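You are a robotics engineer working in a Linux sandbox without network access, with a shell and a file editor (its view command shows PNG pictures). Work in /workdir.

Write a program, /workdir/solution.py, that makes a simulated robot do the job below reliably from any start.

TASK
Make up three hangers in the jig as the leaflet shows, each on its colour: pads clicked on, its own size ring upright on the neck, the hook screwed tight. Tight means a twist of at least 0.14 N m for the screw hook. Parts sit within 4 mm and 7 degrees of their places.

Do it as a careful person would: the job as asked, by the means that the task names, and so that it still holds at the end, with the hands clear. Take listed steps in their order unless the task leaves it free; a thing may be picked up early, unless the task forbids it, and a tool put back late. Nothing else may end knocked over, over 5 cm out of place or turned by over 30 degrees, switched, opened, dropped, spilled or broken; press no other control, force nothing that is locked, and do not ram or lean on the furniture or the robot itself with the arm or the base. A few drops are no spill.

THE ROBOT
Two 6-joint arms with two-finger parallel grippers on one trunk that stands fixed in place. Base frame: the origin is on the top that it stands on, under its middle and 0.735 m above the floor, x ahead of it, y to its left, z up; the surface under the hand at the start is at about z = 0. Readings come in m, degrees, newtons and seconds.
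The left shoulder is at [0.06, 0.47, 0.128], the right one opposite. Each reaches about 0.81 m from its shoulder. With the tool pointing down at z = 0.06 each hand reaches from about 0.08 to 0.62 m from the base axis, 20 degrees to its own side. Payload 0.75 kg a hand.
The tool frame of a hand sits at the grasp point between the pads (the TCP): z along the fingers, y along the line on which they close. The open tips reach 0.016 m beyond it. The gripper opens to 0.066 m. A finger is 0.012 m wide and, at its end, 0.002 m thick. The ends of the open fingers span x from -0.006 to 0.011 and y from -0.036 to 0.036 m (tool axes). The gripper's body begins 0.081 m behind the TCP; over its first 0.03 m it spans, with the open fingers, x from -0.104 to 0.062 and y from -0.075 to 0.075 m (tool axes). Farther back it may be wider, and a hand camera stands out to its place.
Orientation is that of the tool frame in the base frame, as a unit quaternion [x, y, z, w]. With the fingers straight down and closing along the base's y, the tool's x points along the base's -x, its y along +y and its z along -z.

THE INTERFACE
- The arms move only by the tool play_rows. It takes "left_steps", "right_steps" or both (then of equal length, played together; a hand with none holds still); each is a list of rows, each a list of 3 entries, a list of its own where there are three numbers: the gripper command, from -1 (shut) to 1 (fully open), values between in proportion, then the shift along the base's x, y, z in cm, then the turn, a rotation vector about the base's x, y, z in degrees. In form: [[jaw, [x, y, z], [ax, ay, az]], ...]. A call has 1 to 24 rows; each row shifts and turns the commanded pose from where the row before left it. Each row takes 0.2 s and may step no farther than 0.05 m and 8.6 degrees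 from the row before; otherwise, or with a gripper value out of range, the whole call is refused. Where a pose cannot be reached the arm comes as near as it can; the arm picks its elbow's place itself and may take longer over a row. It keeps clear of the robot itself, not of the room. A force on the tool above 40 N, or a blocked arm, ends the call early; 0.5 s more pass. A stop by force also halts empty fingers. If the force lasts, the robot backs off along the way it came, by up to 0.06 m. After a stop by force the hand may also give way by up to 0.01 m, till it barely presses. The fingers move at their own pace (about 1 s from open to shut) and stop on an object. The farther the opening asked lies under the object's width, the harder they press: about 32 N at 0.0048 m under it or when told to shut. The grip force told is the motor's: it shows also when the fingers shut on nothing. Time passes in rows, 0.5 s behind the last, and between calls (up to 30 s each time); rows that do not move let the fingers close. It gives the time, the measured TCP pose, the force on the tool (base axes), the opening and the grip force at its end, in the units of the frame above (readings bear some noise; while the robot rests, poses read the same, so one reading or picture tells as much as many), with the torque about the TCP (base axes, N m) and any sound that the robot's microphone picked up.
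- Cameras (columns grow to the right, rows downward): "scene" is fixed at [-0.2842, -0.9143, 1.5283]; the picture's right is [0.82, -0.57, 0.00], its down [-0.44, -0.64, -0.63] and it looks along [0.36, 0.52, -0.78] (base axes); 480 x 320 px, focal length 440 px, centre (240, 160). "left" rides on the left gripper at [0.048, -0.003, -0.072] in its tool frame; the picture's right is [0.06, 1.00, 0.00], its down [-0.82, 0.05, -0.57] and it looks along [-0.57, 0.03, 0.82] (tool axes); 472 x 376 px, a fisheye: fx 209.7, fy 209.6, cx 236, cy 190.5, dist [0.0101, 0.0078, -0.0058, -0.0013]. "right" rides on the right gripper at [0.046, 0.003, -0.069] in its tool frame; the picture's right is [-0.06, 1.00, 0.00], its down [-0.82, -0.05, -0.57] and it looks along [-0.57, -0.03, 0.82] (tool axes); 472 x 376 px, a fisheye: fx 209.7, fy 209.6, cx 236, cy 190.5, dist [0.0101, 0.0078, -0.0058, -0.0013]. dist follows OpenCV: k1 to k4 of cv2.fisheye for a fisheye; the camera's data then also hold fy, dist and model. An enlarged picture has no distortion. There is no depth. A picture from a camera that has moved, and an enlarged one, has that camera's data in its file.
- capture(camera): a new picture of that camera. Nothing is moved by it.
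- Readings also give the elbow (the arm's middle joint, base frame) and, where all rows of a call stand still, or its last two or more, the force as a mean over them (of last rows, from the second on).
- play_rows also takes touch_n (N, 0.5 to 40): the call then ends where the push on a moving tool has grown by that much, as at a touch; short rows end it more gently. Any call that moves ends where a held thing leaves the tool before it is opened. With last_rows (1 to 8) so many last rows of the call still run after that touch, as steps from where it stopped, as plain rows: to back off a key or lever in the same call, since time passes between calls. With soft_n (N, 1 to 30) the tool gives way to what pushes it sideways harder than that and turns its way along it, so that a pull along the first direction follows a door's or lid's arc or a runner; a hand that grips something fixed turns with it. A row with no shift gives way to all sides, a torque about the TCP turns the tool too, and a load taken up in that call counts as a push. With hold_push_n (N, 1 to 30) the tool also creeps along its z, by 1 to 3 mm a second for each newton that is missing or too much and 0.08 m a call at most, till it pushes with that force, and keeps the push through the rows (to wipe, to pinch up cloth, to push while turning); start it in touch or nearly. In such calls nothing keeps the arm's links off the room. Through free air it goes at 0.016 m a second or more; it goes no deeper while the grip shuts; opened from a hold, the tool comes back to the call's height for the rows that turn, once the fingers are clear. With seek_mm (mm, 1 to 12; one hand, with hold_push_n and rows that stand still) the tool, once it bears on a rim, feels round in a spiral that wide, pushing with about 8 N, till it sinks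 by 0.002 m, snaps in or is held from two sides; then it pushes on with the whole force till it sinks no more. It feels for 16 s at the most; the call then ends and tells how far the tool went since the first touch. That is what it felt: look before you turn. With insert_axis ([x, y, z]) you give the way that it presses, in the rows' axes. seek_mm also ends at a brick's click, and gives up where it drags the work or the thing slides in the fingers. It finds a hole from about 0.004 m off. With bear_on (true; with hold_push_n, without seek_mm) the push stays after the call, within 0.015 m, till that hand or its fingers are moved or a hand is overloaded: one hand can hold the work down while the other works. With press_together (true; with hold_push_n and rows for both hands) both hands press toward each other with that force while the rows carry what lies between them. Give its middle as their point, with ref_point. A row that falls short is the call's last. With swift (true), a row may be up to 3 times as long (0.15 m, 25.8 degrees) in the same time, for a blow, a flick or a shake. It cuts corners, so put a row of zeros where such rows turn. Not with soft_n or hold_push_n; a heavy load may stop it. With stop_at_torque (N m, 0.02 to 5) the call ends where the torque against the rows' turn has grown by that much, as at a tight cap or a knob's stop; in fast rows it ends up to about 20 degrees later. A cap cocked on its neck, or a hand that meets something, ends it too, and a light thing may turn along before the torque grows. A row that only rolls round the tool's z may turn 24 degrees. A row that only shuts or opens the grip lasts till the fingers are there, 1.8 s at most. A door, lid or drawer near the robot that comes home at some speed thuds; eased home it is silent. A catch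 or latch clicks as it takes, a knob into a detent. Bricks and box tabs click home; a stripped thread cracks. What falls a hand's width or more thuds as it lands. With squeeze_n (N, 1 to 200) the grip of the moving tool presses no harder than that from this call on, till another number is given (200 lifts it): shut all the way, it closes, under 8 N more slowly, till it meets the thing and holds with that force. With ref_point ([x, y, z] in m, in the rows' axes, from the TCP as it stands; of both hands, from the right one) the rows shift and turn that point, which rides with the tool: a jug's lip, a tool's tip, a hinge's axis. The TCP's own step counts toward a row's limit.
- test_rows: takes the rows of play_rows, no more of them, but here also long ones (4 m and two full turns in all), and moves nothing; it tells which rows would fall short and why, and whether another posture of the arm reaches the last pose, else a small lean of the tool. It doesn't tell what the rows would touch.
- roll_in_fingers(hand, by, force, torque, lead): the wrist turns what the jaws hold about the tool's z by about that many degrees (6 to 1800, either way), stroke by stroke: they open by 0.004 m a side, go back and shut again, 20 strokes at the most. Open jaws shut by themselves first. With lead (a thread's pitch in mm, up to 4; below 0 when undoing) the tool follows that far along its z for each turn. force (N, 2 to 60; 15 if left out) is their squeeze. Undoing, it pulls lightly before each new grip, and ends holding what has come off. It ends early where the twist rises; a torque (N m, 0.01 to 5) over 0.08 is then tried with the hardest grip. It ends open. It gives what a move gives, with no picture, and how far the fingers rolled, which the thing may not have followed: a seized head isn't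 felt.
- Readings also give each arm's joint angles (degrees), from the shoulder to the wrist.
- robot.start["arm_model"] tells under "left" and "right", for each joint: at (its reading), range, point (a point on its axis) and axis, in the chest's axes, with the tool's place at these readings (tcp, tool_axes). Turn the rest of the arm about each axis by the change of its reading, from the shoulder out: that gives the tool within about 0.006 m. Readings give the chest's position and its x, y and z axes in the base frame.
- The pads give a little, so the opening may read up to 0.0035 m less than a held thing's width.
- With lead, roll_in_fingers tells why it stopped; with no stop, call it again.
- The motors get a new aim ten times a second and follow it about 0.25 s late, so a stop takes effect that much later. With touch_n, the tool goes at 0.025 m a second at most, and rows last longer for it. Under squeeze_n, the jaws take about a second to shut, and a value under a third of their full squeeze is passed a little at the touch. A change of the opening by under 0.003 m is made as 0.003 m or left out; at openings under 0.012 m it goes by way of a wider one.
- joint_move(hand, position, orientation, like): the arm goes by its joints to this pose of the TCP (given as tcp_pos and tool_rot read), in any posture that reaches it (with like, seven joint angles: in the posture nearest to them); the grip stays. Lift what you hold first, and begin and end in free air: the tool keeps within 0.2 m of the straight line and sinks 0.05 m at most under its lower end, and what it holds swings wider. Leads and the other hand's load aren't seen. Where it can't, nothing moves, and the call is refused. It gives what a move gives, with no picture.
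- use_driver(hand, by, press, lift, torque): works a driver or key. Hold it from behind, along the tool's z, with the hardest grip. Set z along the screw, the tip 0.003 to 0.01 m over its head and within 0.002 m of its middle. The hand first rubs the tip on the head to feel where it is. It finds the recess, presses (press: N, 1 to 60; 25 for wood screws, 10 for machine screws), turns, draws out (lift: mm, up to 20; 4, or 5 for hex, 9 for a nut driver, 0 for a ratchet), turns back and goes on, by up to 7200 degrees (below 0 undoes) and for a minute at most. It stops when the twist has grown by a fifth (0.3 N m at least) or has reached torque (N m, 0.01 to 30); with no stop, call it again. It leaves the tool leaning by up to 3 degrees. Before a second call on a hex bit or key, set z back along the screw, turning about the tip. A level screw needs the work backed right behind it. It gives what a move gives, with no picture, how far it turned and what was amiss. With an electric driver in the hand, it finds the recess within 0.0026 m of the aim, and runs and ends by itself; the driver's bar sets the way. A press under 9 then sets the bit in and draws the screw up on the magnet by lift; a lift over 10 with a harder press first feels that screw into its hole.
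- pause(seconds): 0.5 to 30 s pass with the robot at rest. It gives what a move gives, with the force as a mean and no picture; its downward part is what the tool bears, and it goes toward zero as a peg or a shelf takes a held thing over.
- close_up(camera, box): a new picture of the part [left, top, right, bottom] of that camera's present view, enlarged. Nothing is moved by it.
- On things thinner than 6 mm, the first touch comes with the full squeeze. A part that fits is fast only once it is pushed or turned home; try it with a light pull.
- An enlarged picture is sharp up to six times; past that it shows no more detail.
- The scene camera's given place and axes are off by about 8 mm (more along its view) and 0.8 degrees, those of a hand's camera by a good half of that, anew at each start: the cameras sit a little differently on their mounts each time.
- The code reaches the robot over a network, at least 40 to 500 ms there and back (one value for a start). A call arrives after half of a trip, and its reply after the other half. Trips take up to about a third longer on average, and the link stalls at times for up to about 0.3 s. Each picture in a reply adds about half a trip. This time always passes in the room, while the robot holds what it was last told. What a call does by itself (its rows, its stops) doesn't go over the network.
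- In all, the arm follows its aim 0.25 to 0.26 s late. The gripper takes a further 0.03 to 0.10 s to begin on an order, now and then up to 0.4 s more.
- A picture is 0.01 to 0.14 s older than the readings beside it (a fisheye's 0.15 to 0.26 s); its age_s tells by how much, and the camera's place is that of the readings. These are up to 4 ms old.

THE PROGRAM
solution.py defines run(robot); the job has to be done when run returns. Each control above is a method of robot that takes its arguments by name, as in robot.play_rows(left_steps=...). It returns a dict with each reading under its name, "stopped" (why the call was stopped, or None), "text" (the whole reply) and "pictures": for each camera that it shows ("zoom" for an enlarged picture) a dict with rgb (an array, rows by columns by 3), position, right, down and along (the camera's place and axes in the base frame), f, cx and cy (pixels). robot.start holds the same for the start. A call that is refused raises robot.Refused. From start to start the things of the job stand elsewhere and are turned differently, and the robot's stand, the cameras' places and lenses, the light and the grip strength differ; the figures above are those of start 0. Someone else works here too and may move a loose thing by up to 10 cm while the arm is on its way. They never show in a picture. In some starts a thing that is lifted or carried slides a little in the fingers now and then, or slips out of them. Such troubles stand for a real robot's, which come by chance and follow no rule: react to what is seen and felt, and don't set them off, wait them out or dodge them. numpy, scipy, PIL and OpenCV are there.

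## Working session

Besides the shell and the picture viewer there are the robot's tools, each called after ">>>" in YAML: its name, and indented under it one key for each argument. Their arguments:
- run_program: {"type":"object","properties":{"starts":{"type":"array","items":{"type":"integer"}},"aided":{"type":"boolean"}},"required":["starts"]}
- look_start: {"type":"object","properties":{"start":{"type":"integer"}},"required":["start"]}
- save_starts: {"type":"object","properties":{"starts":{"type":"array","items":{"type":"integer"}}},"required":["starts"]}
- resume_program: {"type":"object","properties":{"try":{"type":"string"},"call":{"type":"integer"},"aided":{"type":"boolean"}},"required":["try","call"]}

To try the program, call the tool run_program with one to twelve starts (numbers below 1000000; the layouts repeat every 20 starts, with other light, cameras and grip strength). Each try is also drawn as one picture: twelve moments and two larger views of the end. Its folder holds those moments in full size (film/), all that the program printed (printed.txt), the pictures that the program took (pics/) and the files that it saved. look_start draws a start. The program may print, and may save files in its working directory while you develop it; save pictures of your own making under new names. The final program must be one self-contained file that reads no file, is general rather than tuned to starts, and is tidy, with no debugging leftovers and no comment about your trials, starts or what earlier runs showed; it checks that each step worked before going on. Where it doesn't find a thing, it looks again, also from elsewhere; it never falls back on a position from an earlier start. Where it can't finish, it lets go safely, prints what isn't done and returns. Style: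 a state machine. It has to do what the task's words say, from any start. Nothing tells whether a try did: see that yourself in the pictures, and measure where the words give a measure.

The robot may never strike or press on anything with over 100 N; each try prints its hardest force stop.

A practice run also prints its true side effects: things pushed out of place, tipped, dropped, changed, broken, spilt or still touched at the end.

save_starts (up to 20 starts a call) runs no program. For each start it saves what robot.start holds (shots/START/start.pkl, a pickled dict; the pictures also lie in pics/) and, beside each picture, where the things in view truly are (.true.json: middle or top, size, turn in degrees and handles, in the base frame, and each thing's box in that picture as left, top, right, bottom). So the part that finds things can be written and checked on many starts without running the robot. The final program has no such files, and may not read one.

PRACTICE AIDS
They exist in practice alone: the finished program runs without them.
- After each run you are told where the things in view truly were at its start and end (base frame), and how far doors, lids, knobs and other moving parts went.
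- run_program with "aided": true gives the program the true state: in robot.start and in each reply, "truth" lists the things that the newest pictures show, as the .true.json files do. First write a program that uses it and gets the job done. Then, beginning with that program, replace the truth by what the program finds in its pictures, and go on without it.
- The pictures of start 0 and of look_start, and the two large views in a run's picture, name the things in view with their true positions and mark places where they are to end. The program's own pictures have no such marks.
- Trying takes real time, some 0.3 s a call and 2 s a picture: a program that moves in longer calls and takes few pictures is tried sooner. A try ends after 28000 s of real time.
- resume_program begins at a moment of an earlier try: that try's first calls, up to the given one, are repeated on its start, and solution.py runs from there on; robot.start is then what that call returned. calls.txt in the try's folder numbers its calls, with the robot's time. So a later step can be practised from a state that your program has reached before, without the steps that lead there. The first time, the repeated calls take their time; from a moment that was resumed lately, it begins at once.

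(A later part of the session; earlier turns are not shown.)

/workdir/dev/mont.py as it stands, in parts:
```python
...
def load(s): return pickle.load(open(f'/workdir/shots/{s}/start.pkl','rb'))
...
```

View /workdir/view/m_left0.png

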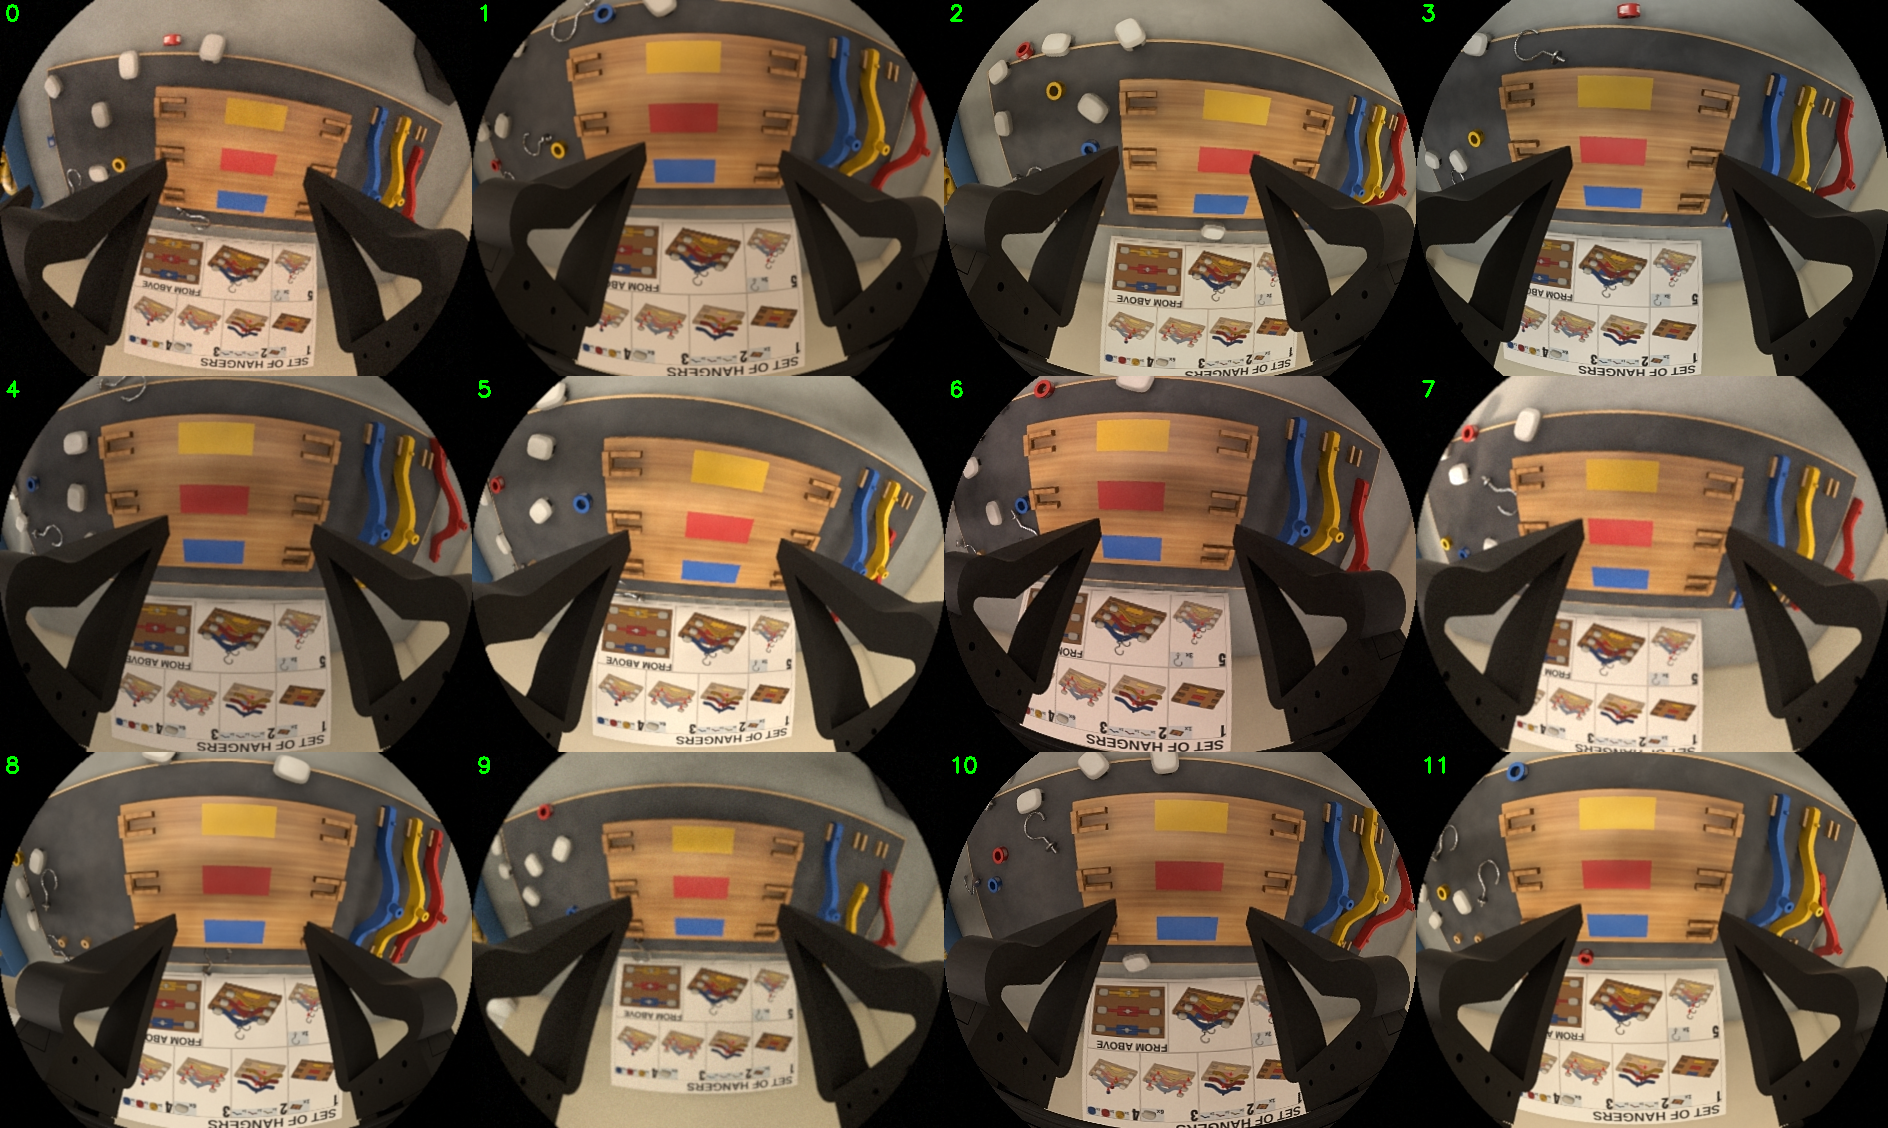

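View /workdir/view/m_scene0.png

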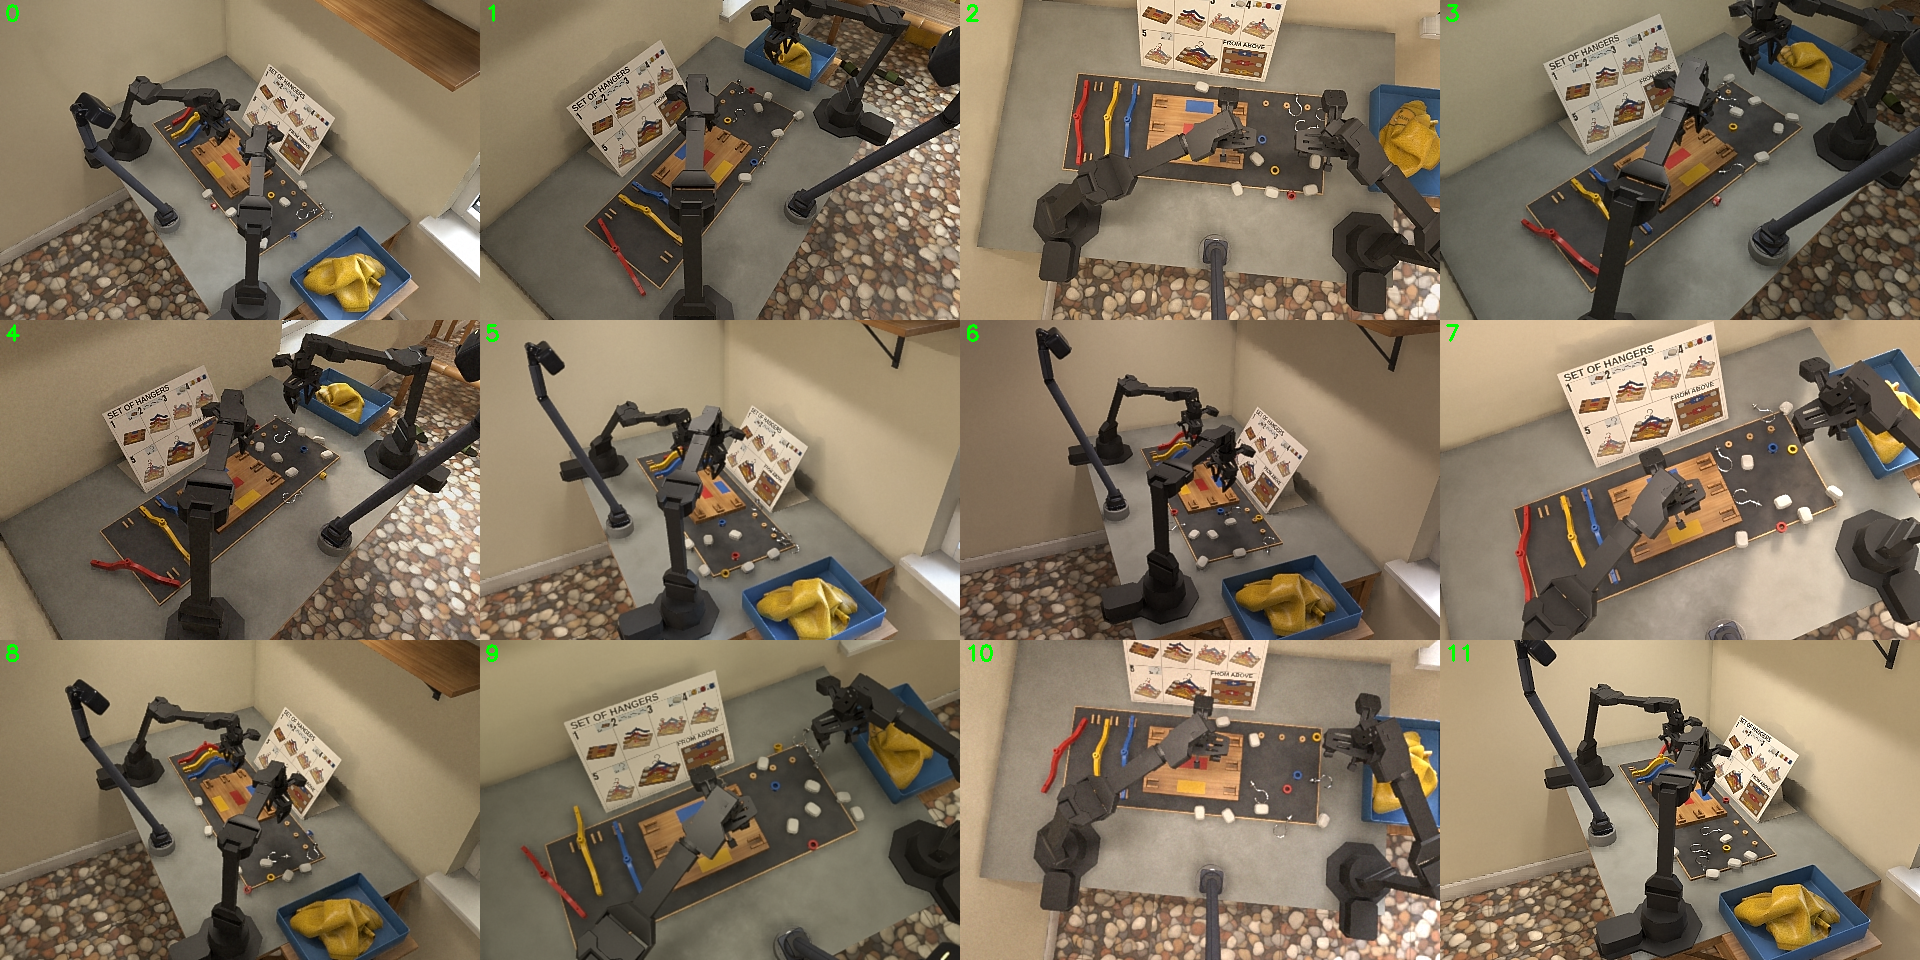

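```bash
cd /workdir && cat > dev/truth.py <<'E'
import json,pickle
def things(s):
    out={}
    for c in ['scene','left','right']:
        for t in json.load(open(f'/workdir/shots/{s}/pics/000_{c}.true.json'))['things']:
            out[(t['name'],tuple(t['centre']))]=t
    return sorted(out.values(),key=lambda t:t['name'].split()[-1]+t['name'])
if __name__=='__main__':
  for s in range(20):
    d=pickle.load(open(f'/workdir/shots/{s}/start.pkl','rb'))
    print('---',s,d['left_tcp_pos'],d['right_tcp_pos'],d['pictures']['scene']['position'],d['pictures']['scene']['f'])
    th=things(s)
    for k in ['jig','hanger','ring','pad','hook']:
        print('  ',k,' | '.join(f"{t['name'][0]} {t['centre'][0]*1000:.0f},{t['centre'][1]*1000:.0f},{t['centre'][2]*1000:.0f} y{t['yaw']:.0f} t{t['tilt']}" for t in th if t['name'].endswith(k)))
    print('  other',[t for t in th if t['name'].split()[-1] not in ['jig','hanger','ring','pad','hook']])
E
python3 dev/truth.py
```

```text
--- 0 [0.281, 0.0629, 0.2724] [0.3243, -0.1385, 0.2572] [-0.2842 -0.9143  1.5283] 439.6
   jig h 370,90,27 y-90 t0
   hanger b 370,305,55 y0 t0 | r 417,445,55 y3 t0 | y 370,367,55 y0 t0
   ring b 363,-339,14 y-43 t36 | r 187,-49,13 y-85 t90 | y 404,-148,19 y-45 t0
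   pad s 429,-205,22 y100 t0 | s 547,-182,17 y72 t27 | s 308,-177,22 y-169 t0 | s 224,-117,22 y-175 t0 | s 245,-299,22 y39 t0 | s 196,14,19 y172 t24
   hook s 514,-2,17 y138 t97 | s 540,-325,7 y-13 t96 | s 469,-295,18 y-110 t96
  other []
--- 1 [0.3465, 0.0641, 0.2253] [0.2963, -0.295, 0.305] [-0.0606  0.5374  0.9996] 321.8
   jig h 370,40,27 y-90 t0
   hanger b 370,255,55 y0 t0 | r 364,457,51 y163 t3 | y 370,317,55 y0 t0
   ring b 219,-64,19 y66 t0 | r 427,-371,19 y-71 t0 | y 410,-170,19 y-126 t0
   pad s 211,8,22 y-146 t0 | s 196,-365,17 y78 t27 | s 219,-232,22 y-127 t0 | s 350,-302,22 y-40 t0 | s 351,-378,22 y102 t0
   hook s 211,-117,13 y31 t90 | s 394,-221,18 y9 t96 | s 484,-366,13 y-141 t90
  other [{'name': 'black work board', 'centre': [0.37, 0.04, 0.013], 'size': [0.84, 0.33, 0.025], 'yaw': -90.0, 'tilt': 0, 'foot_top_z': [0.0, 0.025], 'box': [183, 4, 476, 202]}]
--- 2 [0.2881, 0.0162, 0.2256] [0.2818, -0.2133, 0.292] [0.0947 0.0602 1.1441] 357.9
   jig h 370,90,27 y-90 t0
   hanger b 370,305,55 y0 t0 | r 364,460,55 y-177 t0 | y 370,367,55 y0 t0
   ring b 363,-121,19 y115 t0 | r 194,-227,13 y153 t33 | y 267,-168,19 y-102 t0
   pad s 308,-296,22 y175 t0 | s 522,89,22 y-103 t0 | s 196,-54,19 y-149 t23 | s 299,-109,22 y51 t0 | s 216,-285,22 y107 t0 | s 196,-164,17 y80 t27
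   hook s 496,-225,18 y-93 t96 | s 421,-267,18 y-179 t96 | s 478,-331,12 y-155 t86
  other []
--- 3 [0.2879, 0.0202, 0.2251] [0.2773, -0.2195, 0.323] [-0.2026  0.486   0.9337] 386.9
   jig h 370,-10,27 y-90 t0
   hanger b 370,205,55 y0 t0 | r 355,404,51 y-166 t3 | y 370,267,55 y0 t0
   ring b 446,-209,19 y-54 t0 | r 187,-2,13 y-81 t90 | y 353,-244,19 y82 t0
   pad s 206,-217,22 y70 t0 | s 545,-427,17 y-85 t27 | s 251,-352,22 y-60 t0 | s 396,-308,22 y21 t0 | s 252,-427,22 y-145 t0 | s 391,-397,22 y70 t0
   hook s 233,-113,18 y-25 t96 | s 456,-330,18 y-65 t96 | s 516,-356,18 y20 t96
  other []
--- 4 [0.3319, 0.1177, 0.2259] [0.3148, -0.1596, 0.2817] [-0.2046  0.6081  0.9553] 343.7
   jig h 370,90,27 y-90 t0
   hanger b 370,305,55 y0 t0 | r 328,509,51 y-149 t3 | y 370,367,55 y0 t0
   ring b 321,-246,19 y100 t0 | r 548,-216,8 y162 t0 | y 187,-194,13 y91 t90
   pad s 447,-131,22 y-53 t0 | s 361,-136,22 y-19 t0 | s 393,-319,22 y-51 t0 | s 274,-120,22 y-94 t0 | s 241,-286,22 y73 t0 | s 318,-339,17 y30 t27
   hook s 201,-45,12 y163 t87 | s 506,-334,14 y-57 t103 | s 427,-247,18 y169 t96
  other []
--- 5 [0.2883, 0.0097, 0.225] [0.2734, -0.2245, 0.3227] [-0.2316 -1.3142  1.0912] 439.6
   jig h 370,40,27 y-90 t0
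   hanger b 370,255,55 y0 t0 | r 455,374,54 y1 t1 | y 370,317,55 y0 t0
   ring b 351,-158,19 y-140 t0 | r 311,-339,19 y151 t0 | y 244,-389,14 y-123 t35
   pad s 263,-222,22 y71 t0 | s 192,-205,17 y-85 t23 | s 188,-347,16 y94 t23 | s 364,-242,22 y123 t0 | s 327,-401,16 y-170 t20 | s 438,-386,17 y13 t27
   hook s 533,-111,12 y-34 t86 | s 520,-309,17 y31 t97 | s 508,-369,14 y34 t104
  other []
--- 6 [0.3406, 0.0908, 0.2254] [0.3376, -0.2451, 0.2274] [-0.1775 -1.4001  1.0917] 439.6
   jig h 370,40,27 y-90 t0
   hanger b 370,255,55 y0 t0 | r 421,430,55 y9 t0 | y 370,317,55 y0 t0
   ring b 383,-146,19 y138 t0 | r 209,-93,19 y164 t0 | y 507,-235,19 y-30 t0
   pad s 302,-267,22 y-76 t0 | s 213,37,22 y-109 t0 | s 394,-222,22 y-174 t0 | s 359,-385,17 y178 t27 | s 239,-244,22 y39 t0 | s 219,-387,20 y-143 t25
   hook s 190,-163,13 y-114 t105 | s 477,-374,13 y148 t90 | s 430,-159,18 y110 t96
  other []
--- 7 [0.2874, 0.0239, 0.2256] [0.3123, -0.3254, 0.322] [0.0159 0.0938 1.1531] 430.8
   jig h 370,-10,27 y-90 t0
   hanger b 370,205,55 y0 t0 | r 382,401,51 y166 t3 | y 370,267,55 y0 t0
   ring b 427,-339,19 y-108 t0 | r 206,-256,19 y67 t0 | y 401,-389,19 y-132 t0
   pad s 212,-331,22 y-5 t0 | s 269,-292,22 y-89 t0 | s 216,-143,22 y-22 t0 | s 536,-439,17 y117 t19 | s 240,-440,17 y-152 t27 | s 414,-252,22 y159 t0
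   hook s 549,-367,12 y-68 t86 | s 314,-205,18 y131 t96 | s 454,-191,18 y-88 t96
  other []
--- 8 [0.3416, 0.0859, 0.2258] [0.354, -0.2203, 0.2266] [-0.2286 -1.1248  1.3177] 439.6
   jig h 370,90,27 y-90 t0
   hanger b 370,305,55 y0 t0 | r 370,429,55 y0 t0 | y 370,367,55 y0 t0
   ring b 543,-205,14 y-63 t41 | r 201,-331,14 y-39 t39 | y 296,-327,19 y-29 t0
   pad s 215,153,22 y79 t0 | s 358,-345,17 y-146 t19 | s 434,-344,17 y168 t27 | s 188,-15,17 y63 t17 | s 314,-262,22 y-37 t0 | s 196,-245,18 y171 t24
   hook s 521,55,13 y-115 t90 | s 373,-255,18 y-117 t96 | s 506,-288,18 y-45 t96
  other []
--- 9 [0.2718, 0.0965, 0.282] [0.3869, -0.283, 0.2526] [-0.0184  0.2334  1.169 ] 421.6
   jig h 370,90,27 y-90 t0
   hanger b 370,305,55 y0 t0 | r 421,513,51 y22 t3 | y 470,400,51 y177 t3
   ring b 427,-171,19 y149 t0 | r 218,-182,19 y-38 t0 | y 547,-246,13 y8 t28
   pad s 293,-158,22 y145 t0 | s 513,-173,22 y-37 t0 | s 381,-274,22 y-142 t0 | s 251,-355,11 y-7 t0 | s 313,-343,17 y74 t20 | s 314,-237,22 y25 t0
   hook s 554,-336,11 y-147 t87 | s 523,-36,18 y86 t96 | s 469,-333,14 y65 t102
  other []
--- 10 [0.346, 0.0676, 0.2259] [0.3668, -0.2934, 0.2773] [0.1029 0.0505 1.1422] 349.9
   jig h 370,90,27 y-90 t0
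   hanger b 370,305,55 y0 t0 | r 356,515,51 y156 t3 | y 351,390,55 y178 t0
   ring b 362,-252,19 y89 t0 | r 313,-221,19 y145 t0 | y 496,-308,19 y-71 t0
   pad s 221,-347,17 y-24 t27 | s 210,55,22 y8 t0 | s 521,6,22 y-71 t0 | s 209,-38,22 y-144 t0 | s 468,-103,22 y-163 t0 | s 241,-143,22 y-87 t0
   hook s 193,-220,13 y-118 t105 | s 352,-335,13 y6 t105 | s 296,-128,18 y-51 t96
  other []
--- 11 [0.3302, 0.1238, 0.2263] [0.3218, -0.1444, 0.2269] [-0.2359 -1.2852  1.0037] 439.6
   jig h 370,90,27 y-90 t0
   hanger b 370,305,55 y0 t0 | r 447,495,51 y-145 t3 | y 370,367,55 y0 t0
   ring b 219,-44,19 y127 t0 | r 524,30,19 y-143 t0 | y 379,-248,19 y-3 t0
   pad s 191,-118,17 y-27 t19 | s 437,-314,22 y-63 t0 | s 280,-342,17 y149 t27 | s 404,-199,22 y-164 t0 | s 202,-189,17 y-78 t27 | s 369,-326,22 y140 t0
   hook s 271,-282,18 y160 t96 | s 377,-130,18 y-120 t96 | s 295,-215,18 y-153 t96
  other []
--- 12 [0.3438, 0.0751, 0.2261] [0.3062, -0.1751, 0.2657] [-0.394  -0.9459  1.4157] 439.6
   jig h 370,90,27 y-90 t0
   hanger b 370,305,55 y0 t0 | r 377,515,51 y125 t3 | y 370,367,55 y0 t0
   ring b 404,-323,19 y169 t0 | r 412,-171,19 y107 t0 | y 215,-60,19 y-102 t0
   pad s 270,-130,22 y102 t0 | s 323,-215,22 y98 t0 | s 428,-229,22 y-142 t0 | s 188,22,17 y-110 t18 | s 227,-294,22 y-178 t0 | s 477,-343,17 y22 t27
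   hook s 205,-153,16 y-167 t98 | s 345,-296,18 y-53 t96 | s 547,-267,12 y-67 t86
  other []
--- 13 [0.3494, 0.046, 0.2254] [0.3783, -0.2545, 0.2273] [-0.2576 -0.5254  0.6921] 376.8
   jig h 370,90,27 y-90 t0
   hanger b 370,305,55 y0 t0 | r 459,429,53 y-173 t3 | y 370,367,55 y0 t0
   ring b 216,17,19 y-60 t0 | r 354,-151,19 y-19 t0 | y 215,-44,19 y52 t0
   pad s 222,97,22 y76 t0 | s 247,-99,22 y170 t0 | s 495,-343,18 y137 t21 | s 193,-207,17 y-107 t27 | s 296,-179,22 y88 t0 | s 318,-313,22 y22 t0
   hook s 443,-145,18 y-169 t96 | s 244,-340,11 y102 t88 | s 541,-269,12 y-32 t87
  other []
--- 14 [0.3472, 0.0613, 0.2256] [0.3678, -0.3795, 0.3053] [-0.6986 -1.0702  1.1993] 439.6
   jig h 370,-10,27 y-90 t0
   hanger b 370,205,55 y0 t0 | r 432,302,55 y-12 t0 | y 372,429,51 y158 t3
   ring b 449,-383,19 y131 t0 | r 214,-89,19 y137 t0 | y 547,-257,13 y-57 t29
   pad s 195,-340,18 y158 t22 | s 386,-371,22 y124 t0 | s 346,-439,17 y-13 t27 | s 196,-259,19 y-134 t23 | s 233,-418,22 y-3 t0 | s 199,-178,17 y-81 t27
   hook s 292,-295,18 y-149 t96 | s 470,-444,13 y17 t105 | s 507,-329,17 y49 t96
  other []
--- 15 [0.2868, 0.0238, 0.2259] [0.3633, -0.3063, 0.2851] [-0.3378 -1.3575  0.9976] 439.6
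   jig h 370,-10,27 y-90 t0
   hanger b 316,175,55 y-6 t0 | r 370,329,55 y0 t0 | y 370,267,55 y0 t0
   ring b 355,-457,8 y-109 t0 | r 511,-64,19 y-35 t0 | y 544,-257,14 y-134 t36
   pad s 255,-220,22 y-90 t0 | s 211,-104,22 y104 t0 | s 195,-282,17 y-123 t27 | s 450,-374,22 y89 t0 | s 250,-417,22 y76 t0 | s 365,-366,22 y-15 t0
   hook s 254,-324,18 y-75 t96 | s 485,-293,56 y-55 t0 | s 322,-210,18 y146 t96
  other []
--- 16 [0.3458, 0.0657, 0.2255] [0.2982, -0.1901, 0.3065] [-0.2887 -1.2251  1.3073] 439.6
   jig h 370,-10,27 y-90 t0
   hanger b 370,205,55 y0 t0 | r 336,354,55 y178 t0 | y 441,260,55 y180 t0
   ring b 546,-440,8 y-26 t0 | r 225,-186,19 y55 t0 | y 391,-386,19 y-37 t0
   pad s 196,-133,19 y-166 t24 | s 259,-310,22 y-72 t0 | s 425,-279,22 y101 t0 | s 193,-251,17 y-67 t27 | s 215,-444,17 y-93 t20 | s 292,-438,19 y-128 t24
   hook s 517,-160,16 y110 t99 | s 522,-279,16 y149 t98 | s 322,-205,18 y53 t96
  other []
--- 17 [0.2945, 0.1965, 0.3092] [0.3293, -0.125, 0.2562] [-0.0751  0.4995  0.9449] 439.6
   jig h 370,90,27 y-90 t0
   hanger b 370,305,55 y0 t0 | r 370,429,55 y0 t0 | y 370,367,55 y0 t0
   ring b 207,-101,19 y165 t0 | r 525,129,19 y83 t0 | y 308,-327,19 y132 t0
   pad s 267,-214,22 y89 t0 | s 480,-328,22 y64 t0 | s 478,-162,22 y77 t0 | s 197,-334,17 y-162 t19 | s 327,-207,22 y141 t0 | s 390,-310,22 y-127 t0
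   hook s 187,38,12 y149 t86 | s 406,-146,18 y-101 t96 | s 197,-271,11 y171 t88
  other []
--- 18 [0.2869, 0.0258, 0.2253] [0.2737, -0.3167, 0.3533] [-0.2978 -1.0185  1.4178] 439.6
   jig h 370,-10,27 y-90 t0
   hanger b 350,206,55 y168 t0 | r 370,329,55 y0 t0 | y 384,415,51 y171 t3
   ring b 192,-226,12 y-26 t28 | r 378,-236,19 y-94 t0 | y 377,-334,19 y104 t0
   pad s 209,-13,22 y130 t0 | s 262,-445,17 y157 t27 | s 306,-367,22 y46 t0 | s 211,-287,22 y-16 t0 | s 263,-221,22 y111 t0 | s 199,-375,20 y23 t27
   hook s 545,-298,12 y-45 t87 | s 508,-438,10 y122 t90 | s 405,-432,13 y-35 t104
  other []
--- 19 [0.3309, 0.1202, 0.2261] [0.3666, -0.1992, 0.2271] [0.0825 0.1429 1.1372] 439.6
   jig h 370,90,27 y-90 t0
   hanger b 370,305,55 y0 t0 | r 399,483,55 y5 t0 | y 370,367,55 y0 t0
   ring b 545,-302,13 y151 t33 | r 485,-238,19 y-25 t0 | y 373,-108,19 y-41 t0
   pad s 357,-340,17 y2 t27 | s 194,-105,18 y144 t21 | s 423,-320,22 y78 t0 | s 217,-340,17 y140 t27 | s 222,-36,22 y175 t0 | s 337,-208,22 y-114 t0
   hook s 292,-102,18 y92 t96 | s 194,-214,12 y63 t86 | s 471,-185,18 y36 t96
  other []
```

```bash
cd /workdir && cat > solution.py <<'E'
import os, sys, time, pickle
import numpy as np
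def run(robot):
    print(os.getcwd(), os.listdir('.'), sys.version, os.cpu_count())
    print([a for a in dir(robot) if not a.startswith('_')])
    print({k:v for k,v in robot.start.items() if k not in ('pictures','text','arm_model')})
    for box in ([120,220,330,376],[120,225,220,300],[200,225,320,300],[120,285,225,360],[215,290,320,365]):
        r=robot.close_up(camera='left',box=box)
        p=r['pictures']['zoom']
        print(list(r), {k:(v.shape if k=='rgb' else v) for k,v in p.items()}, r['text'])
    r=robot.capture(camera='left')
    print(list(r), r['text'])
    r=robot.play_rows(left_steps=[[1,[2,0,0],[0,-5,0]]]*4)
    print(list(r), r['text'], list(r['pictures']))
    r=robot.play_rows(left_steps=[[1,[0,0,0],[0,0,0]]]*4)
    print(list(r), r['text'], list(r['pictures']))
    r=robot.pause(seconds=0.5)
    print(list(r), r['text'], list(r['pictures']))
    r=robot.test_rows(left_steps=[[1,[0,0,50],[0,0,0]]]*2)
    print(r)
    for box in ([130,180,240,280],[230,180,340,280],[130,260,240,360],[230,260,340,360]):
        r=robot.close_up(camera='left',box=box)
E
```

```text
(no output)
```

>>> run_program:
  starts: [0]
  aided: true

```text
start 0: the program ran to its end; ended at 8 s after 14 calls; force stops 0; side effects: none; picture: runs/003_start0/film.png
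truly, at the start (base frame, m): yellow hanger middle [0.37, 0.367, 0.055], turned 0.0 degrees; yellow size ring middle [0.404, -0.148, 0.019], turned -45.0 degrees; red hanger middle [0.417, 0.445, 0.055], turned 3.0 degrees; red size ring middle [0.187, -0.049, 0.013], turned -85.0 degrees; blue hanger middle [0.37, 0.305, 0.055], turned 0.0 degrees; blue size ring middle [0.363, -0.339, 0.014], turned -43.0 degrees; screw hook middle [0.514, -0.002, 0.017], turned 138.0 degrees; shoulder pad middle [0.429, -0.205, 0.022], turned 100.0 degrees; shoulder pad middle [0.547, -0.182, 0.017], turned 72.0 degrees; screw hook middle [0.54, -0.325, 0.007], turned -13.0 degrees; shoulder pad middle [0.308, -0.177, 0.022], turned -169.0 degrees; shoulder pad middle [0.224, -0.117, 0.022], turned -175.0 degrees; screw hook middle [0.469, -0.295, 0.018], turned -110.0 degrees; shoulder pad middle [0.245, -0.299, 0.022], turned 39.0 degrees; shoulder pad middle [0.196, 0.014, 0.019], turned 172.0 degrees; hanger jig middle [0.37, 0.09, 0.027], turned -90.0 degrees
truly, at the end (base frame, m): yellow hanger middle [0.37, 0.367, 0.055], turned 0.0 degrees; yellow size ring middle [0.404, -0.148, 0.019], turned -45.0 degrees; red hanger middle [0.417, 0.445, 0.055], turned 3.0 degrees; red size ring middle [0.187, -0.049, 0.013], turned -85.0 degrees; blue hanger middle [0.37, 0.305, 0.055], turned 0.0 degrees; blue size ring middle [0.363, -0.339, 0.014], turned -43.0 degrees; screw hook middle [0.514, -0.002, 0.017], turned 138.0 degrees; shoulder pad middle [0.429, -0.205, 0.022], turned 100.0 degrees; shoulder pad middle [0.547, -0.182, 0.017], turned 72.0 degrees; screw hook middle [0.54, -0.325, 0.007], turned -13.0 degrees; shoulder pad middle [0.308, -0.177, 0.022],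 turned -169.0 degrees; shoulder pad middle [0.224, -0.117, 0.022], turned -175.0 degrees; screw hook middle [0.469, -0.295, 0.018], turned -110.0 degrees; shoulder pad middle [0.245, -0.299, 0.022], turned 39.0 degrees; shoulder pad middle [0.196, 0.014, 0.019], turned 172.0 degrees; hanger jig middle [0.37, 0.09, 0.027], turned -90.0 degrees
eft hand would fall short': 'row 1, 2 (row 1: the arm is stretched; short by 0.453 m and 0.0 degrees; no clear posture reaches the last pose from here)', 'truth': [{'name': 'yellow hanger', 'centre': [0.37, 0.367, 0.055], 'size': [0.28, 0.022, 0.088], 'yaw': 0.0, 'tilt': 0, 'foot_top_z': [0.011, 0.099]}, {'name': 'yellow size ring', 'centre': [0.404, -0.148, 0.019], 'size': [0.027, 0.027, 0.015], 'yaw': -45.0, 'tilt': 0, 'foot_top_z': [0.011, 0.026]}, {'name': 'red hanger', 'centre': [0.417, 0.445, 0.055], 'size': [0.28, 0.022, 0.088], 'yaw': 3.0, 'tilt': 0, 'foot_top_z': [0.011, 0.099]}, {'name': 'red size ring', 'centre': [0.187, -0.049, 0.013], 'size': [0.027, 0.027, 0.015], 'yaw': -85.0, 'tilt': 90, 'foot_top_z': [-0.005, 0.03]}, {'name': 'blue hanger', 'centre': [0.37, 0.305, 0.055], 'size': [0.28, 0.022, 0.088], 'yaw': 0.0, 'tilt': 0, 'foot_top_z': [0.011, 0.099]}, {'name': 'blue size ring', 'centre': [0.363, -0.339, 0.014], 'size': [0.027, 0.027, 0.015], 'yaw': -43.0, 'tilt': 36, 'foot_top_z': [-0.003, 0.031]}, {'name': 'screw hook', 'centre': [0.514, -0.002, 0.017], 'size': [0.047, 0.02, 0.086], 'yaw': 138.0, 'tilt': 97, 'foot_top_z': [-0.001, 0.036]}, {'name': 'shoulder pad', 'centre': [0.429, -0.205, 0.022], 'size': [0.044, 0.034, 0.021], 'yaw': 100.0, 'tilt': 0, 'foot_top_z': [0.011, 0.032]}, {'name': 'shoulder pad', 'centre': [0.547, -0.182, 0.017], 'size': [0.044, 0.034, 0.021], 'yaw': 72.0, 'tilt': 27, 'foot_top_z': [0.0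, 0.034]}, {'name': 'screw hook', 'centre': [0.54, -0.325, 0.007], 'size': [0.047, 0.02, 0.086], 'yaw': -13.0, 'tilt': 96, 'foot_top_z': [-0.009, 0.022]}, {'name': 'shoulder pad', 'centre': [0.308, -0.177, 0.022], 'size': [0.044, 0.034, 0.021], 'yaw': -169.0, 'tilt': 0, 'foot_top_z': [0.011, 0.032]}, {'name': 'shoulder pad', 'centre': [0.224, -0.117, 0.022], 'size': [0.044, 0.034, 0.021], 'yaw': -175.0, 'tilt': 0, 'foot_top_z': [0.011, 0.032]}, {'name': 'screw hook', 'centre': [0.469, -0.295, 0.018], 'size': [0.047, 0.02, 0.086], 'yaw': -110.0, 'tilt': 96, 'foot_top_z': [0.002, 0.033]}, {'name': 'shoulder pad', 'centre': [0.245, -0.299, 0.022], 'size': [0.044, 0.034, 0.021], 'yaw': 39.0, 'tilt': 0, 'foot_top_z': [0.011, 0.032]}, {'name': 'shoulder pad', 'centre': [0.196, 0.014, 0.019], 'size': [0.044, 0.034, 0.021], 'yaw': 172.0, 'tilt': 24, 'foot_top_z': [-0.001, 0.038]}, {'name': 'hanger jig', 'centre': [0.37, 0.09, 0.027], 'size': [0.31, 0.22, 0.032], 'yaw': -90.0, 'tilt': 0, 'foot_top_z': [0.011, 0.043]}], 'pictures': {}}
```

```bash
cd /workdir && ls -R runs/003_start0; cut -c1-900 runs/003_start0/printed.txt; cat runs/003_start0/calls.txt | cut -c1-200
```

```text
runs/003_start0:
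calls.txt
film
film.png
pics
printed.txt
solution.py

runs/003_start0/film:
00_0s.png
01_0s.png
02_0s.png
03_5s.png
04_5s.png
05_5s.png
06_5s.png
07_5s.png
08_5s.png
09_8s.png
10_8s.png
11_8s.png

runs/003_start0/pics:
000_left.json
000_left.png
000_right.json
000_right.png
000_scene.json
000_scene.png
001_zoom.json
001_zoom.png
002_zoom.json
002_zoom.png
003_zoom.json
003_zoom.png
004_zoom.json
004_zoom.png
005_zoom.json
005_zoom.png
006_left.json
006_left.png
012_zoom.json
012_zoom.png
013_zoom.json
013_zoom.png
014_zoom.json
014_zoom.png
015_zoom.json
015_zoom.png
/workdir/runs/003_start0 ['.link', 'solution.py', 'printed.txt', 'pics'] 3.13.15 (main, Aug  5 2026, 12:25:43) [GCC 15.3.0] 2
['Refused', 'start']
{'stopped': None, 'time': 0.0, 'left_tcp_pos': [0.281, 0.0629, 0.2724], 'left_tool_rot': [0.004, 1.0, 0.007, -0.004], 'left_ft_force': [0.0, 0.1, -0.6], 'left_wrist_torque': [-0.05, 0.0, 0.01], 'left_grip_width': 0.066, 'left_finger_force': 0.0, 'left_joint angles': [61.5, 25.6, 0.0, 45.0, 0.1, 110.3, 61.1], 'left_elbow': [0.1479, 0.3088, 0.3731], 'right_tcp_pos': [0.3243, -0.1385, 0.2572], 'right_tool_rot': [0.001, 1.0, -0.006, -0.004], 'right_ft_force': [0.3, -0.4, -0.2], 'right_wrist_torque': [0.01, -0.02, 0.01], 'right_grip_width': 0.066, 'right_finger_force': 0.0, 'right_joint angles': [51.4, 14.3, 0.0, 65.5, 0.0, 101.1, 51.5], 'right_elbow': [0.1421, -0.3669, 0.4041], 'chest position': [-0.0001, -0.0001, 0.1279], 'chest axes': [[1.0, -0.0002, 0.0], [0.0002, 1.0, 0.0], [0.0, 0.0, 1.0]], 'truth': [{'name': 'yellow hanger', 'centre': [0.37, 0.367, 0.055], 'size': [0.28, 0.022, 0.088],
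['stopped', 'text', '1.44 times; it has an f, cx and cy of its own', 'truth', 'pictures'] {'position': array([0.2341, 0.0586, 0.3445]), 'right': array([-0.0524,  0.9985,  0.0153]), 'down': array([0.8225, 0.0345, 0.5676]), 'along': array([ 0.5663,  0.0423, -0.8231]), 'f': 301.9, 'cx': 267.7, 'cy': 0.1, 'age_s': 0.235, 'rgb': (472, 472, 3)} 1.44 times; it has an f, cx and cy of its own
['stopped', 'text', '3.70 times; it has an f, cx and cy of its own', 'truth', 'pictures'] {'position': array([0.234 , 0.0589, 0.3447]), 'right': array([-0.0523,  0.9985,  0.0171]), 'down': array([0.8231, 0.0335, 0.5669]), 'along': array([ 0.5655,  0.0437, -0.8236]), 'f': 776.8, 'cx': 531.7, 'cy': -80.1, 'age_s': 0.233, 'rgb': (472, 472, 3)} 3.70 times; it has an f, cx and cy of its own
['stopped', 'text', '3.42 times; it has an f, cx and cy of its own', 'truth', 'pictures'] {'position': array([0.234 , 0.0589, 0.3448]), 'right': array([-0.0523,  0.9985,  0.0171]), 'down': array([0.8231, 0.0335, 0.5669]), 'along': array([ 0.5655,  0.0437, -0.8236]), 'f': 717.8, 'cx': 136.6, 'cy': -42.8, 'age_s': 0.246, 'rgb': (472, 472, 3)} 3.42 times; it has an f, cx and cy of its own
['stopped', 'text', '2.93 times; it has an f, cx and cy of its own', 'truth', 'pictures'] {'position': array([0.234 , 0.0589, 0.3448]), 'right': array([-0.0523,  0.9985,  0.0169]), 'down': array([0.823 , 0.0335, 0.567 ]), 'along': array([ 0.5655,  0.0436, -0.8235]), 'f': 615.2, 'cx': 506.4, 'cy': -283.0, 'age_s': 0.244, 'rgb': (472, 472, 3)} 2.93 times; it has an f, cx and cy of its own
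['stopped', 'text', '3.24 times; it has an f, cx and cy of its own', 'truth', 'pictures'] {'position': array([0.234 , 0.0589, 0.3449]), 'right': array([-0.0523,  0.9985,  0.0168]), 'down': array([0.823 , 0.0336, 0.567 ]), 'along': array([ 0.5656,  0.0435, -0.8235]), 'f': 679.7, 'cx': 89.0, 'cy': -336.9, 'age_s': 0.239, 'rgb': (472, 472, 3)} 3.24 times; it has an f, cx and cy of its own
['stopped', 'text', 'taken', 'truth', 'pictures'] taken
['stopped', 'text', 'time', 'left_tcp_pos', 'left_tool_rot', 'left_ft_force', 'left_wrist_torque', 'left_grip_width', 'left_finger_force', 'left_joint angles', 'left_elbow', 'right_tcp_pos', 'right_tool_rot', 'right_ft_force', 'right_wrist_torque', 'right_grip_width', 'right_finger_force', 'right_joint angles', 'right_elbow', "left joints allow a turn about the tool's z of", 'chest position', 'chest axes', 'truth', 'pictures'] time: 3.5
left_tcp_pos: [0.3588, 0.0622, 0.2763]
left_tool_rot: [0.006, 0.986, 0.003, 0.169]
left_ft_force: [0.9, -1.4, 2.6]
left_wrist_torque: [0.05, 0.1, 0.04]
left_grip_width: 0.066
left_finger_force: 0.1
left_joint angles: [60.4, 26.0, 0.0, 46.0, -17.1, 98.0, 55.7]
left_elbow: [0.1509, 0.309, 0.372]
right_tcp_pos: [0.3244, -0.1384, 0.2573]
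right_tool_rot: [0.001, 1.0, -0.006, -0.004]
right_ft_force: [-1.5, 0.0, -1.0]
right_wrist_torque: [0.06, -0.07, 0.0]
right_grip_width: 0.066
right_finger_force: 0.0
right_joint angles: [51.4, 14.3, 0.0, 65.5, 0.0, 101.1, 51.5]
right_elbow: [0.1421, -0.3669, 0.4041]
left joints allow a turn about the tool's z of: [230.0, -120.0]
chest position: [-0.0001, -0.0001, 0.1279]
chest axes: [[1.0, 0.0, 0.0], [0.0, 1.0, 0.0], [0.0, 0.0, 1.0]] []
['stopped', 'text', 'time', 'left_tcp_pos', 'left_tool_rot', 'left_ft_force', 'left_mean force', 'left_wrist_torque', 'left_grip_width', 'left_finger_force', 'left_joint angles', 'left_elbow', 'right_tcp_pos', 'right_tool_rot', 'right_ft_force', 'right_mean force', 'right_wrist_torque', 'right_grip_width', 'right_finger_force', 'right_joint angles', 'right_elbow', "left joints allow a turn about the tool's z of", 'chest position', 'chest axes', 'truth', 'pictures'] time: 5.0
left_tcp_pos: [0.359, 0.0622, 0.275]
left_tool_rot: [0.007, 0.986, 0.004, 0.169]
left_ft_force: [1.1, -1.9, 3.2]
left_mean force: [0.96, -1.95, 3.1]
left_wrist_torque: [0.08, 0.13, 0.06]
left_grip_width: 0.066
left_finger_force: 0.1
left_joint angles: [60.4, 26.0, 0.0, 46.2, -17.1, 97.9, 55.7]
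left_elbow: [0.1509, 0.309, 0.372]
right_tcp_pos: [0.3244, -0.1384, 0.2574]
right_tool_rot: [0.001, 1.0, -0.006, -0.004]
right_ft_force: [-0.7, -1.1, -1.1]
right_mean force: [-0.88, -1.57, -1.0]
right_wrist_torque: [0.05, -0.03, -0.05]
right_grip_width: 0.066
right_finger_force: 0.0
right_joint angles: [51.4, 14.3, 0.0, 65.5, 0.0, 101.1, 51.5]
right_elbow: [0.1421, -0.3669, 0.4041]
left joints allow a turn about the tool's z of: [230.0, -120.0]
chest position: [-0.0001, -0.0001, 0.1279]
chest axes: [[1.0, 0.0, 0.0], [0.0, 1.0, 0.0], [0.0, 0.0, 1.0]] []
['stopped', 'text', 'time', 'left_tcp_pos', 'left_tool_rot', 'left_ft_force', 'left_mean force', 'left_wrist_torque', 'left_grip_width', 'left_finger_force', 'left_joint angles', 'left_elbow', 'right_tcp_pos', 'right_tool_rot', 'right_ft_force', 'right_mean force', 'right_wrist_torque', 'right_grip_width', 'right_finger_force', 'right_joint angles', 'right_elbow', 'chest position', 'chest axes', 'truth', 'pictures'] time: 6.2
left_tcp_pos: [0.359, 0.0623, 0.2748]
left_tool_rot: [0.007, 0.986, 0.005, 0.169]
left_ft_force: [1.2, -1.8, 2.5]
left_mean force: [0.73, -1.62, 2.67]
left_wrist_torque: [0.1, 0.14, 0.02]
left_grip_width: 0.066
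left_finger_force: 0.0
left_joint angles: [60.4, 26.0, 0.0, 46.3, -17.1, 97.9, 55.7]
left_elbow: [0.1509, 0.309, 0.372]
right_tcp_pos: [0.3244, -0.1384, 0.2574]
right_tool_rot: [0.001, 1.0, -0.006, -0.004]
right_ft_force: [-1.3, -1.9, -1.2]
right_mean force: [-1.19, -1.44, -0.77]
right_wrist_torque: [0.05, -0.04, 0.0]
right_grip_width: 0.066
right_finger_force: 0.1
right_joint angles: [51.4, 14.3, 0.0, 65.5, 0.0, 101.1, 51.5]
right_elbow: [0.1421, -0.3669, 0.4041]
chest position: [-0.0001, -0.0001, 0.1279]
chest axes: [[1.0, 0.0, 0.0], [0.0, 1.0, 0.0], [0.0, 0.0, 1.0]] []
{'stopped': None, 'text': 'left hand would fall short: row 1, 2 (row 1: the arm is stretched; short by 0.453 m and 0.0 degrees; no clear posture reaches the last pose from here)', 'left hand would fall short': 'row 1, 2 (row 1: the arm is stretched; short by 0.453 m and 0.0 degrees; no clear posture reaches the last pose from here)', 'truth': [{'name': 'yellow hanger', 'centre': [0.37, 0.367, 0.055], 'size': [0.28, 0.022, 0.088], 'yaw': 0.0, 'tilt': 0, 'foot_top_z': [0.011, 0.099]}, {'name': 'yellow size ring', 'centre': [0.404, -0.148, 0.019], 'size': [0.027, 0.027, 0.015], 'yaw': -45.0, 'tilt': 0, 'foot_top_z': [0.011, 0.026]}, {'name': 'red hanger', 'centre': [0.417, 0.445, 0.055], 'size': [0.28, 0.022, 0.088], 'yaw': 3.0, 'tilt': 0, 'foot_top_z': [0.011, 0.099]}, {'name': 'red size ring', 'centre': [0.187, -0.049, 0.013], 'size': [0.027, 0.027, 0.015], 'yaw': -85.0, 'tilt': 90, 'foot
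1 0.1 s close_up
2 0.4 s close_up
3 0.7 s close_up
4 1.1 s close_up
5 1.4 s close_up
6 1.7 s capture
7 3.5 s play_rows
8 5.0 s play_rows
9 6.2 s pause
10 6.4 s test_rows
11 6.6 s close_up
12 6.9 s close_up
13 7.2 s close_up
14 7.5 s close_up
```

View /workdir/runs/003_start0/film.png

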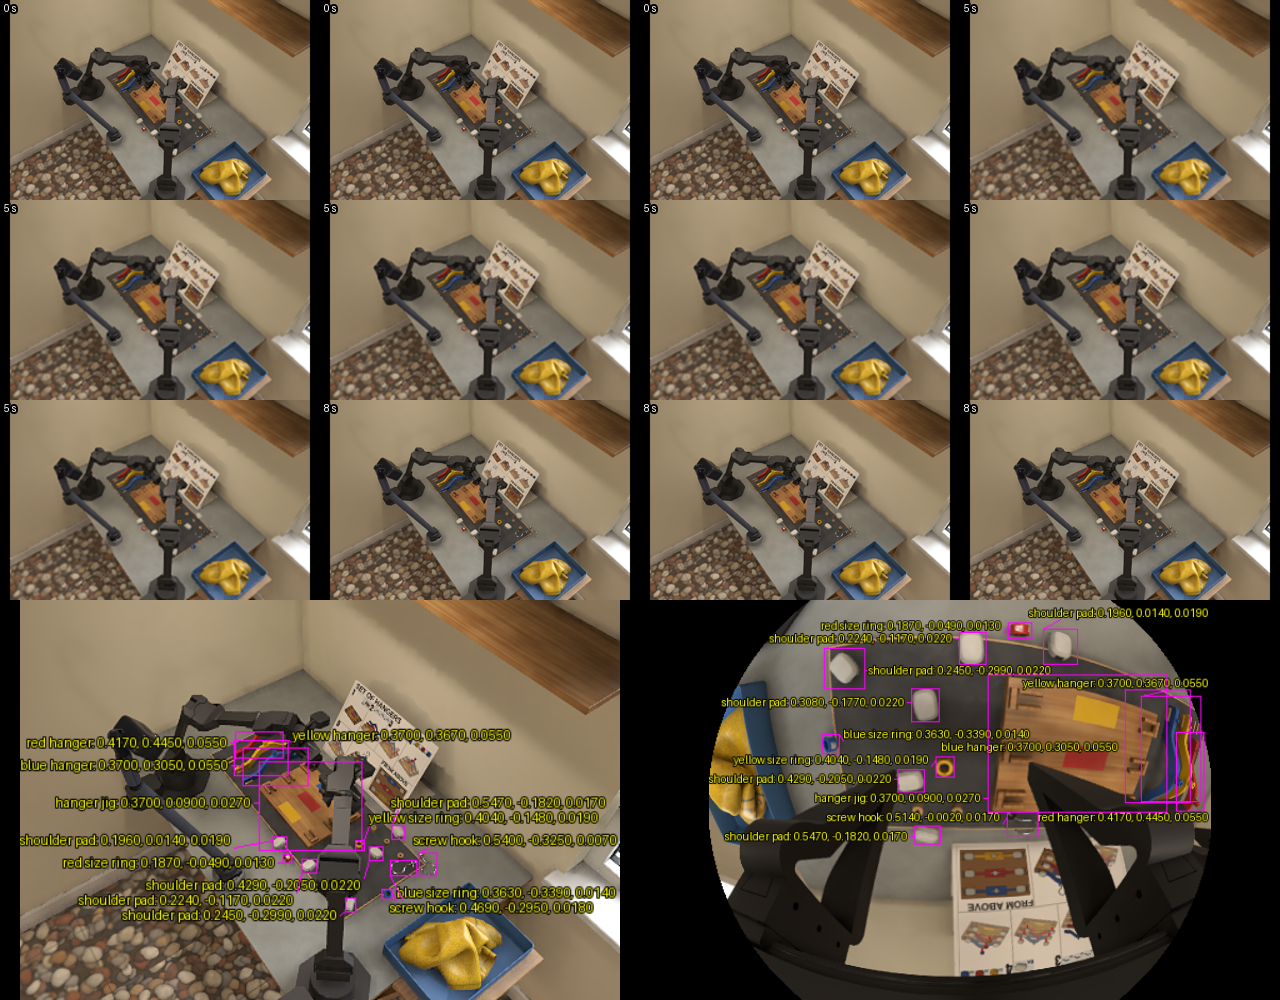

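```bash
cd /workdir && cat > dev/tile.py <<'E'
import sys,cv2,numpy as np
def tile(files,out,cols=3,rot=False,scale=1.0,label=True):
    ims=[]
    for f in files:
        im=cv2.imread(f) if isinstance(f,str) else f
        if rot: im=im[::-1,::-1].copy()
        if scale!=1: im=cv2.resize(im,None,fx=scale,fy=scale,interpolation=cv2.INTER_CUBIC if scale>1 else cv2.INTER_AREA)
        if label and isinstance(f,str): cv2.putText(im,f.split('/')[-1][:-4],(4,14),0,0.5,(0,255,0),1)
        ims.append(im)
    h=max(i.shape[0] for i in ims); w=max(i.shape[1] for i in ims)
    cols=min(cols,len(ims)); rows=-(-len(ims)//cols)
    o=np.zeros((rows*h,cols*w,3),np.uint8)
    for k,i in enumerate(ims): o[k//cols*h:k//cols*h+i.shape[0],k%cols*w:k%cols*w+i.shape[1]]=i
    cv2.imwrite(out,o)
if __name__=='__main__':
    import argparse
    a=argparse.ArgumentParser(); a.add_argument('files',nargs='+'); a.add_argument('-o',default='/workdir/view/t.png'); a.add_argument('-c',type=int,default=3); a.add_argument('-r',action='store_true'); a.add_argument('-s',type=float,default=1)
    a=a.parse_args(); tile(a.files,a.o,a.c,a.r,a.s)
E
cd runs/003_start0/pics; python3 /workdir/dev/tile.py 015_zoom.png 014_zoom.png 013_zoom.png 012_zoom.png 003_zoom.png 002_zoom.png -c 2 -r -s 1.3
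```

```text
(no output)
```

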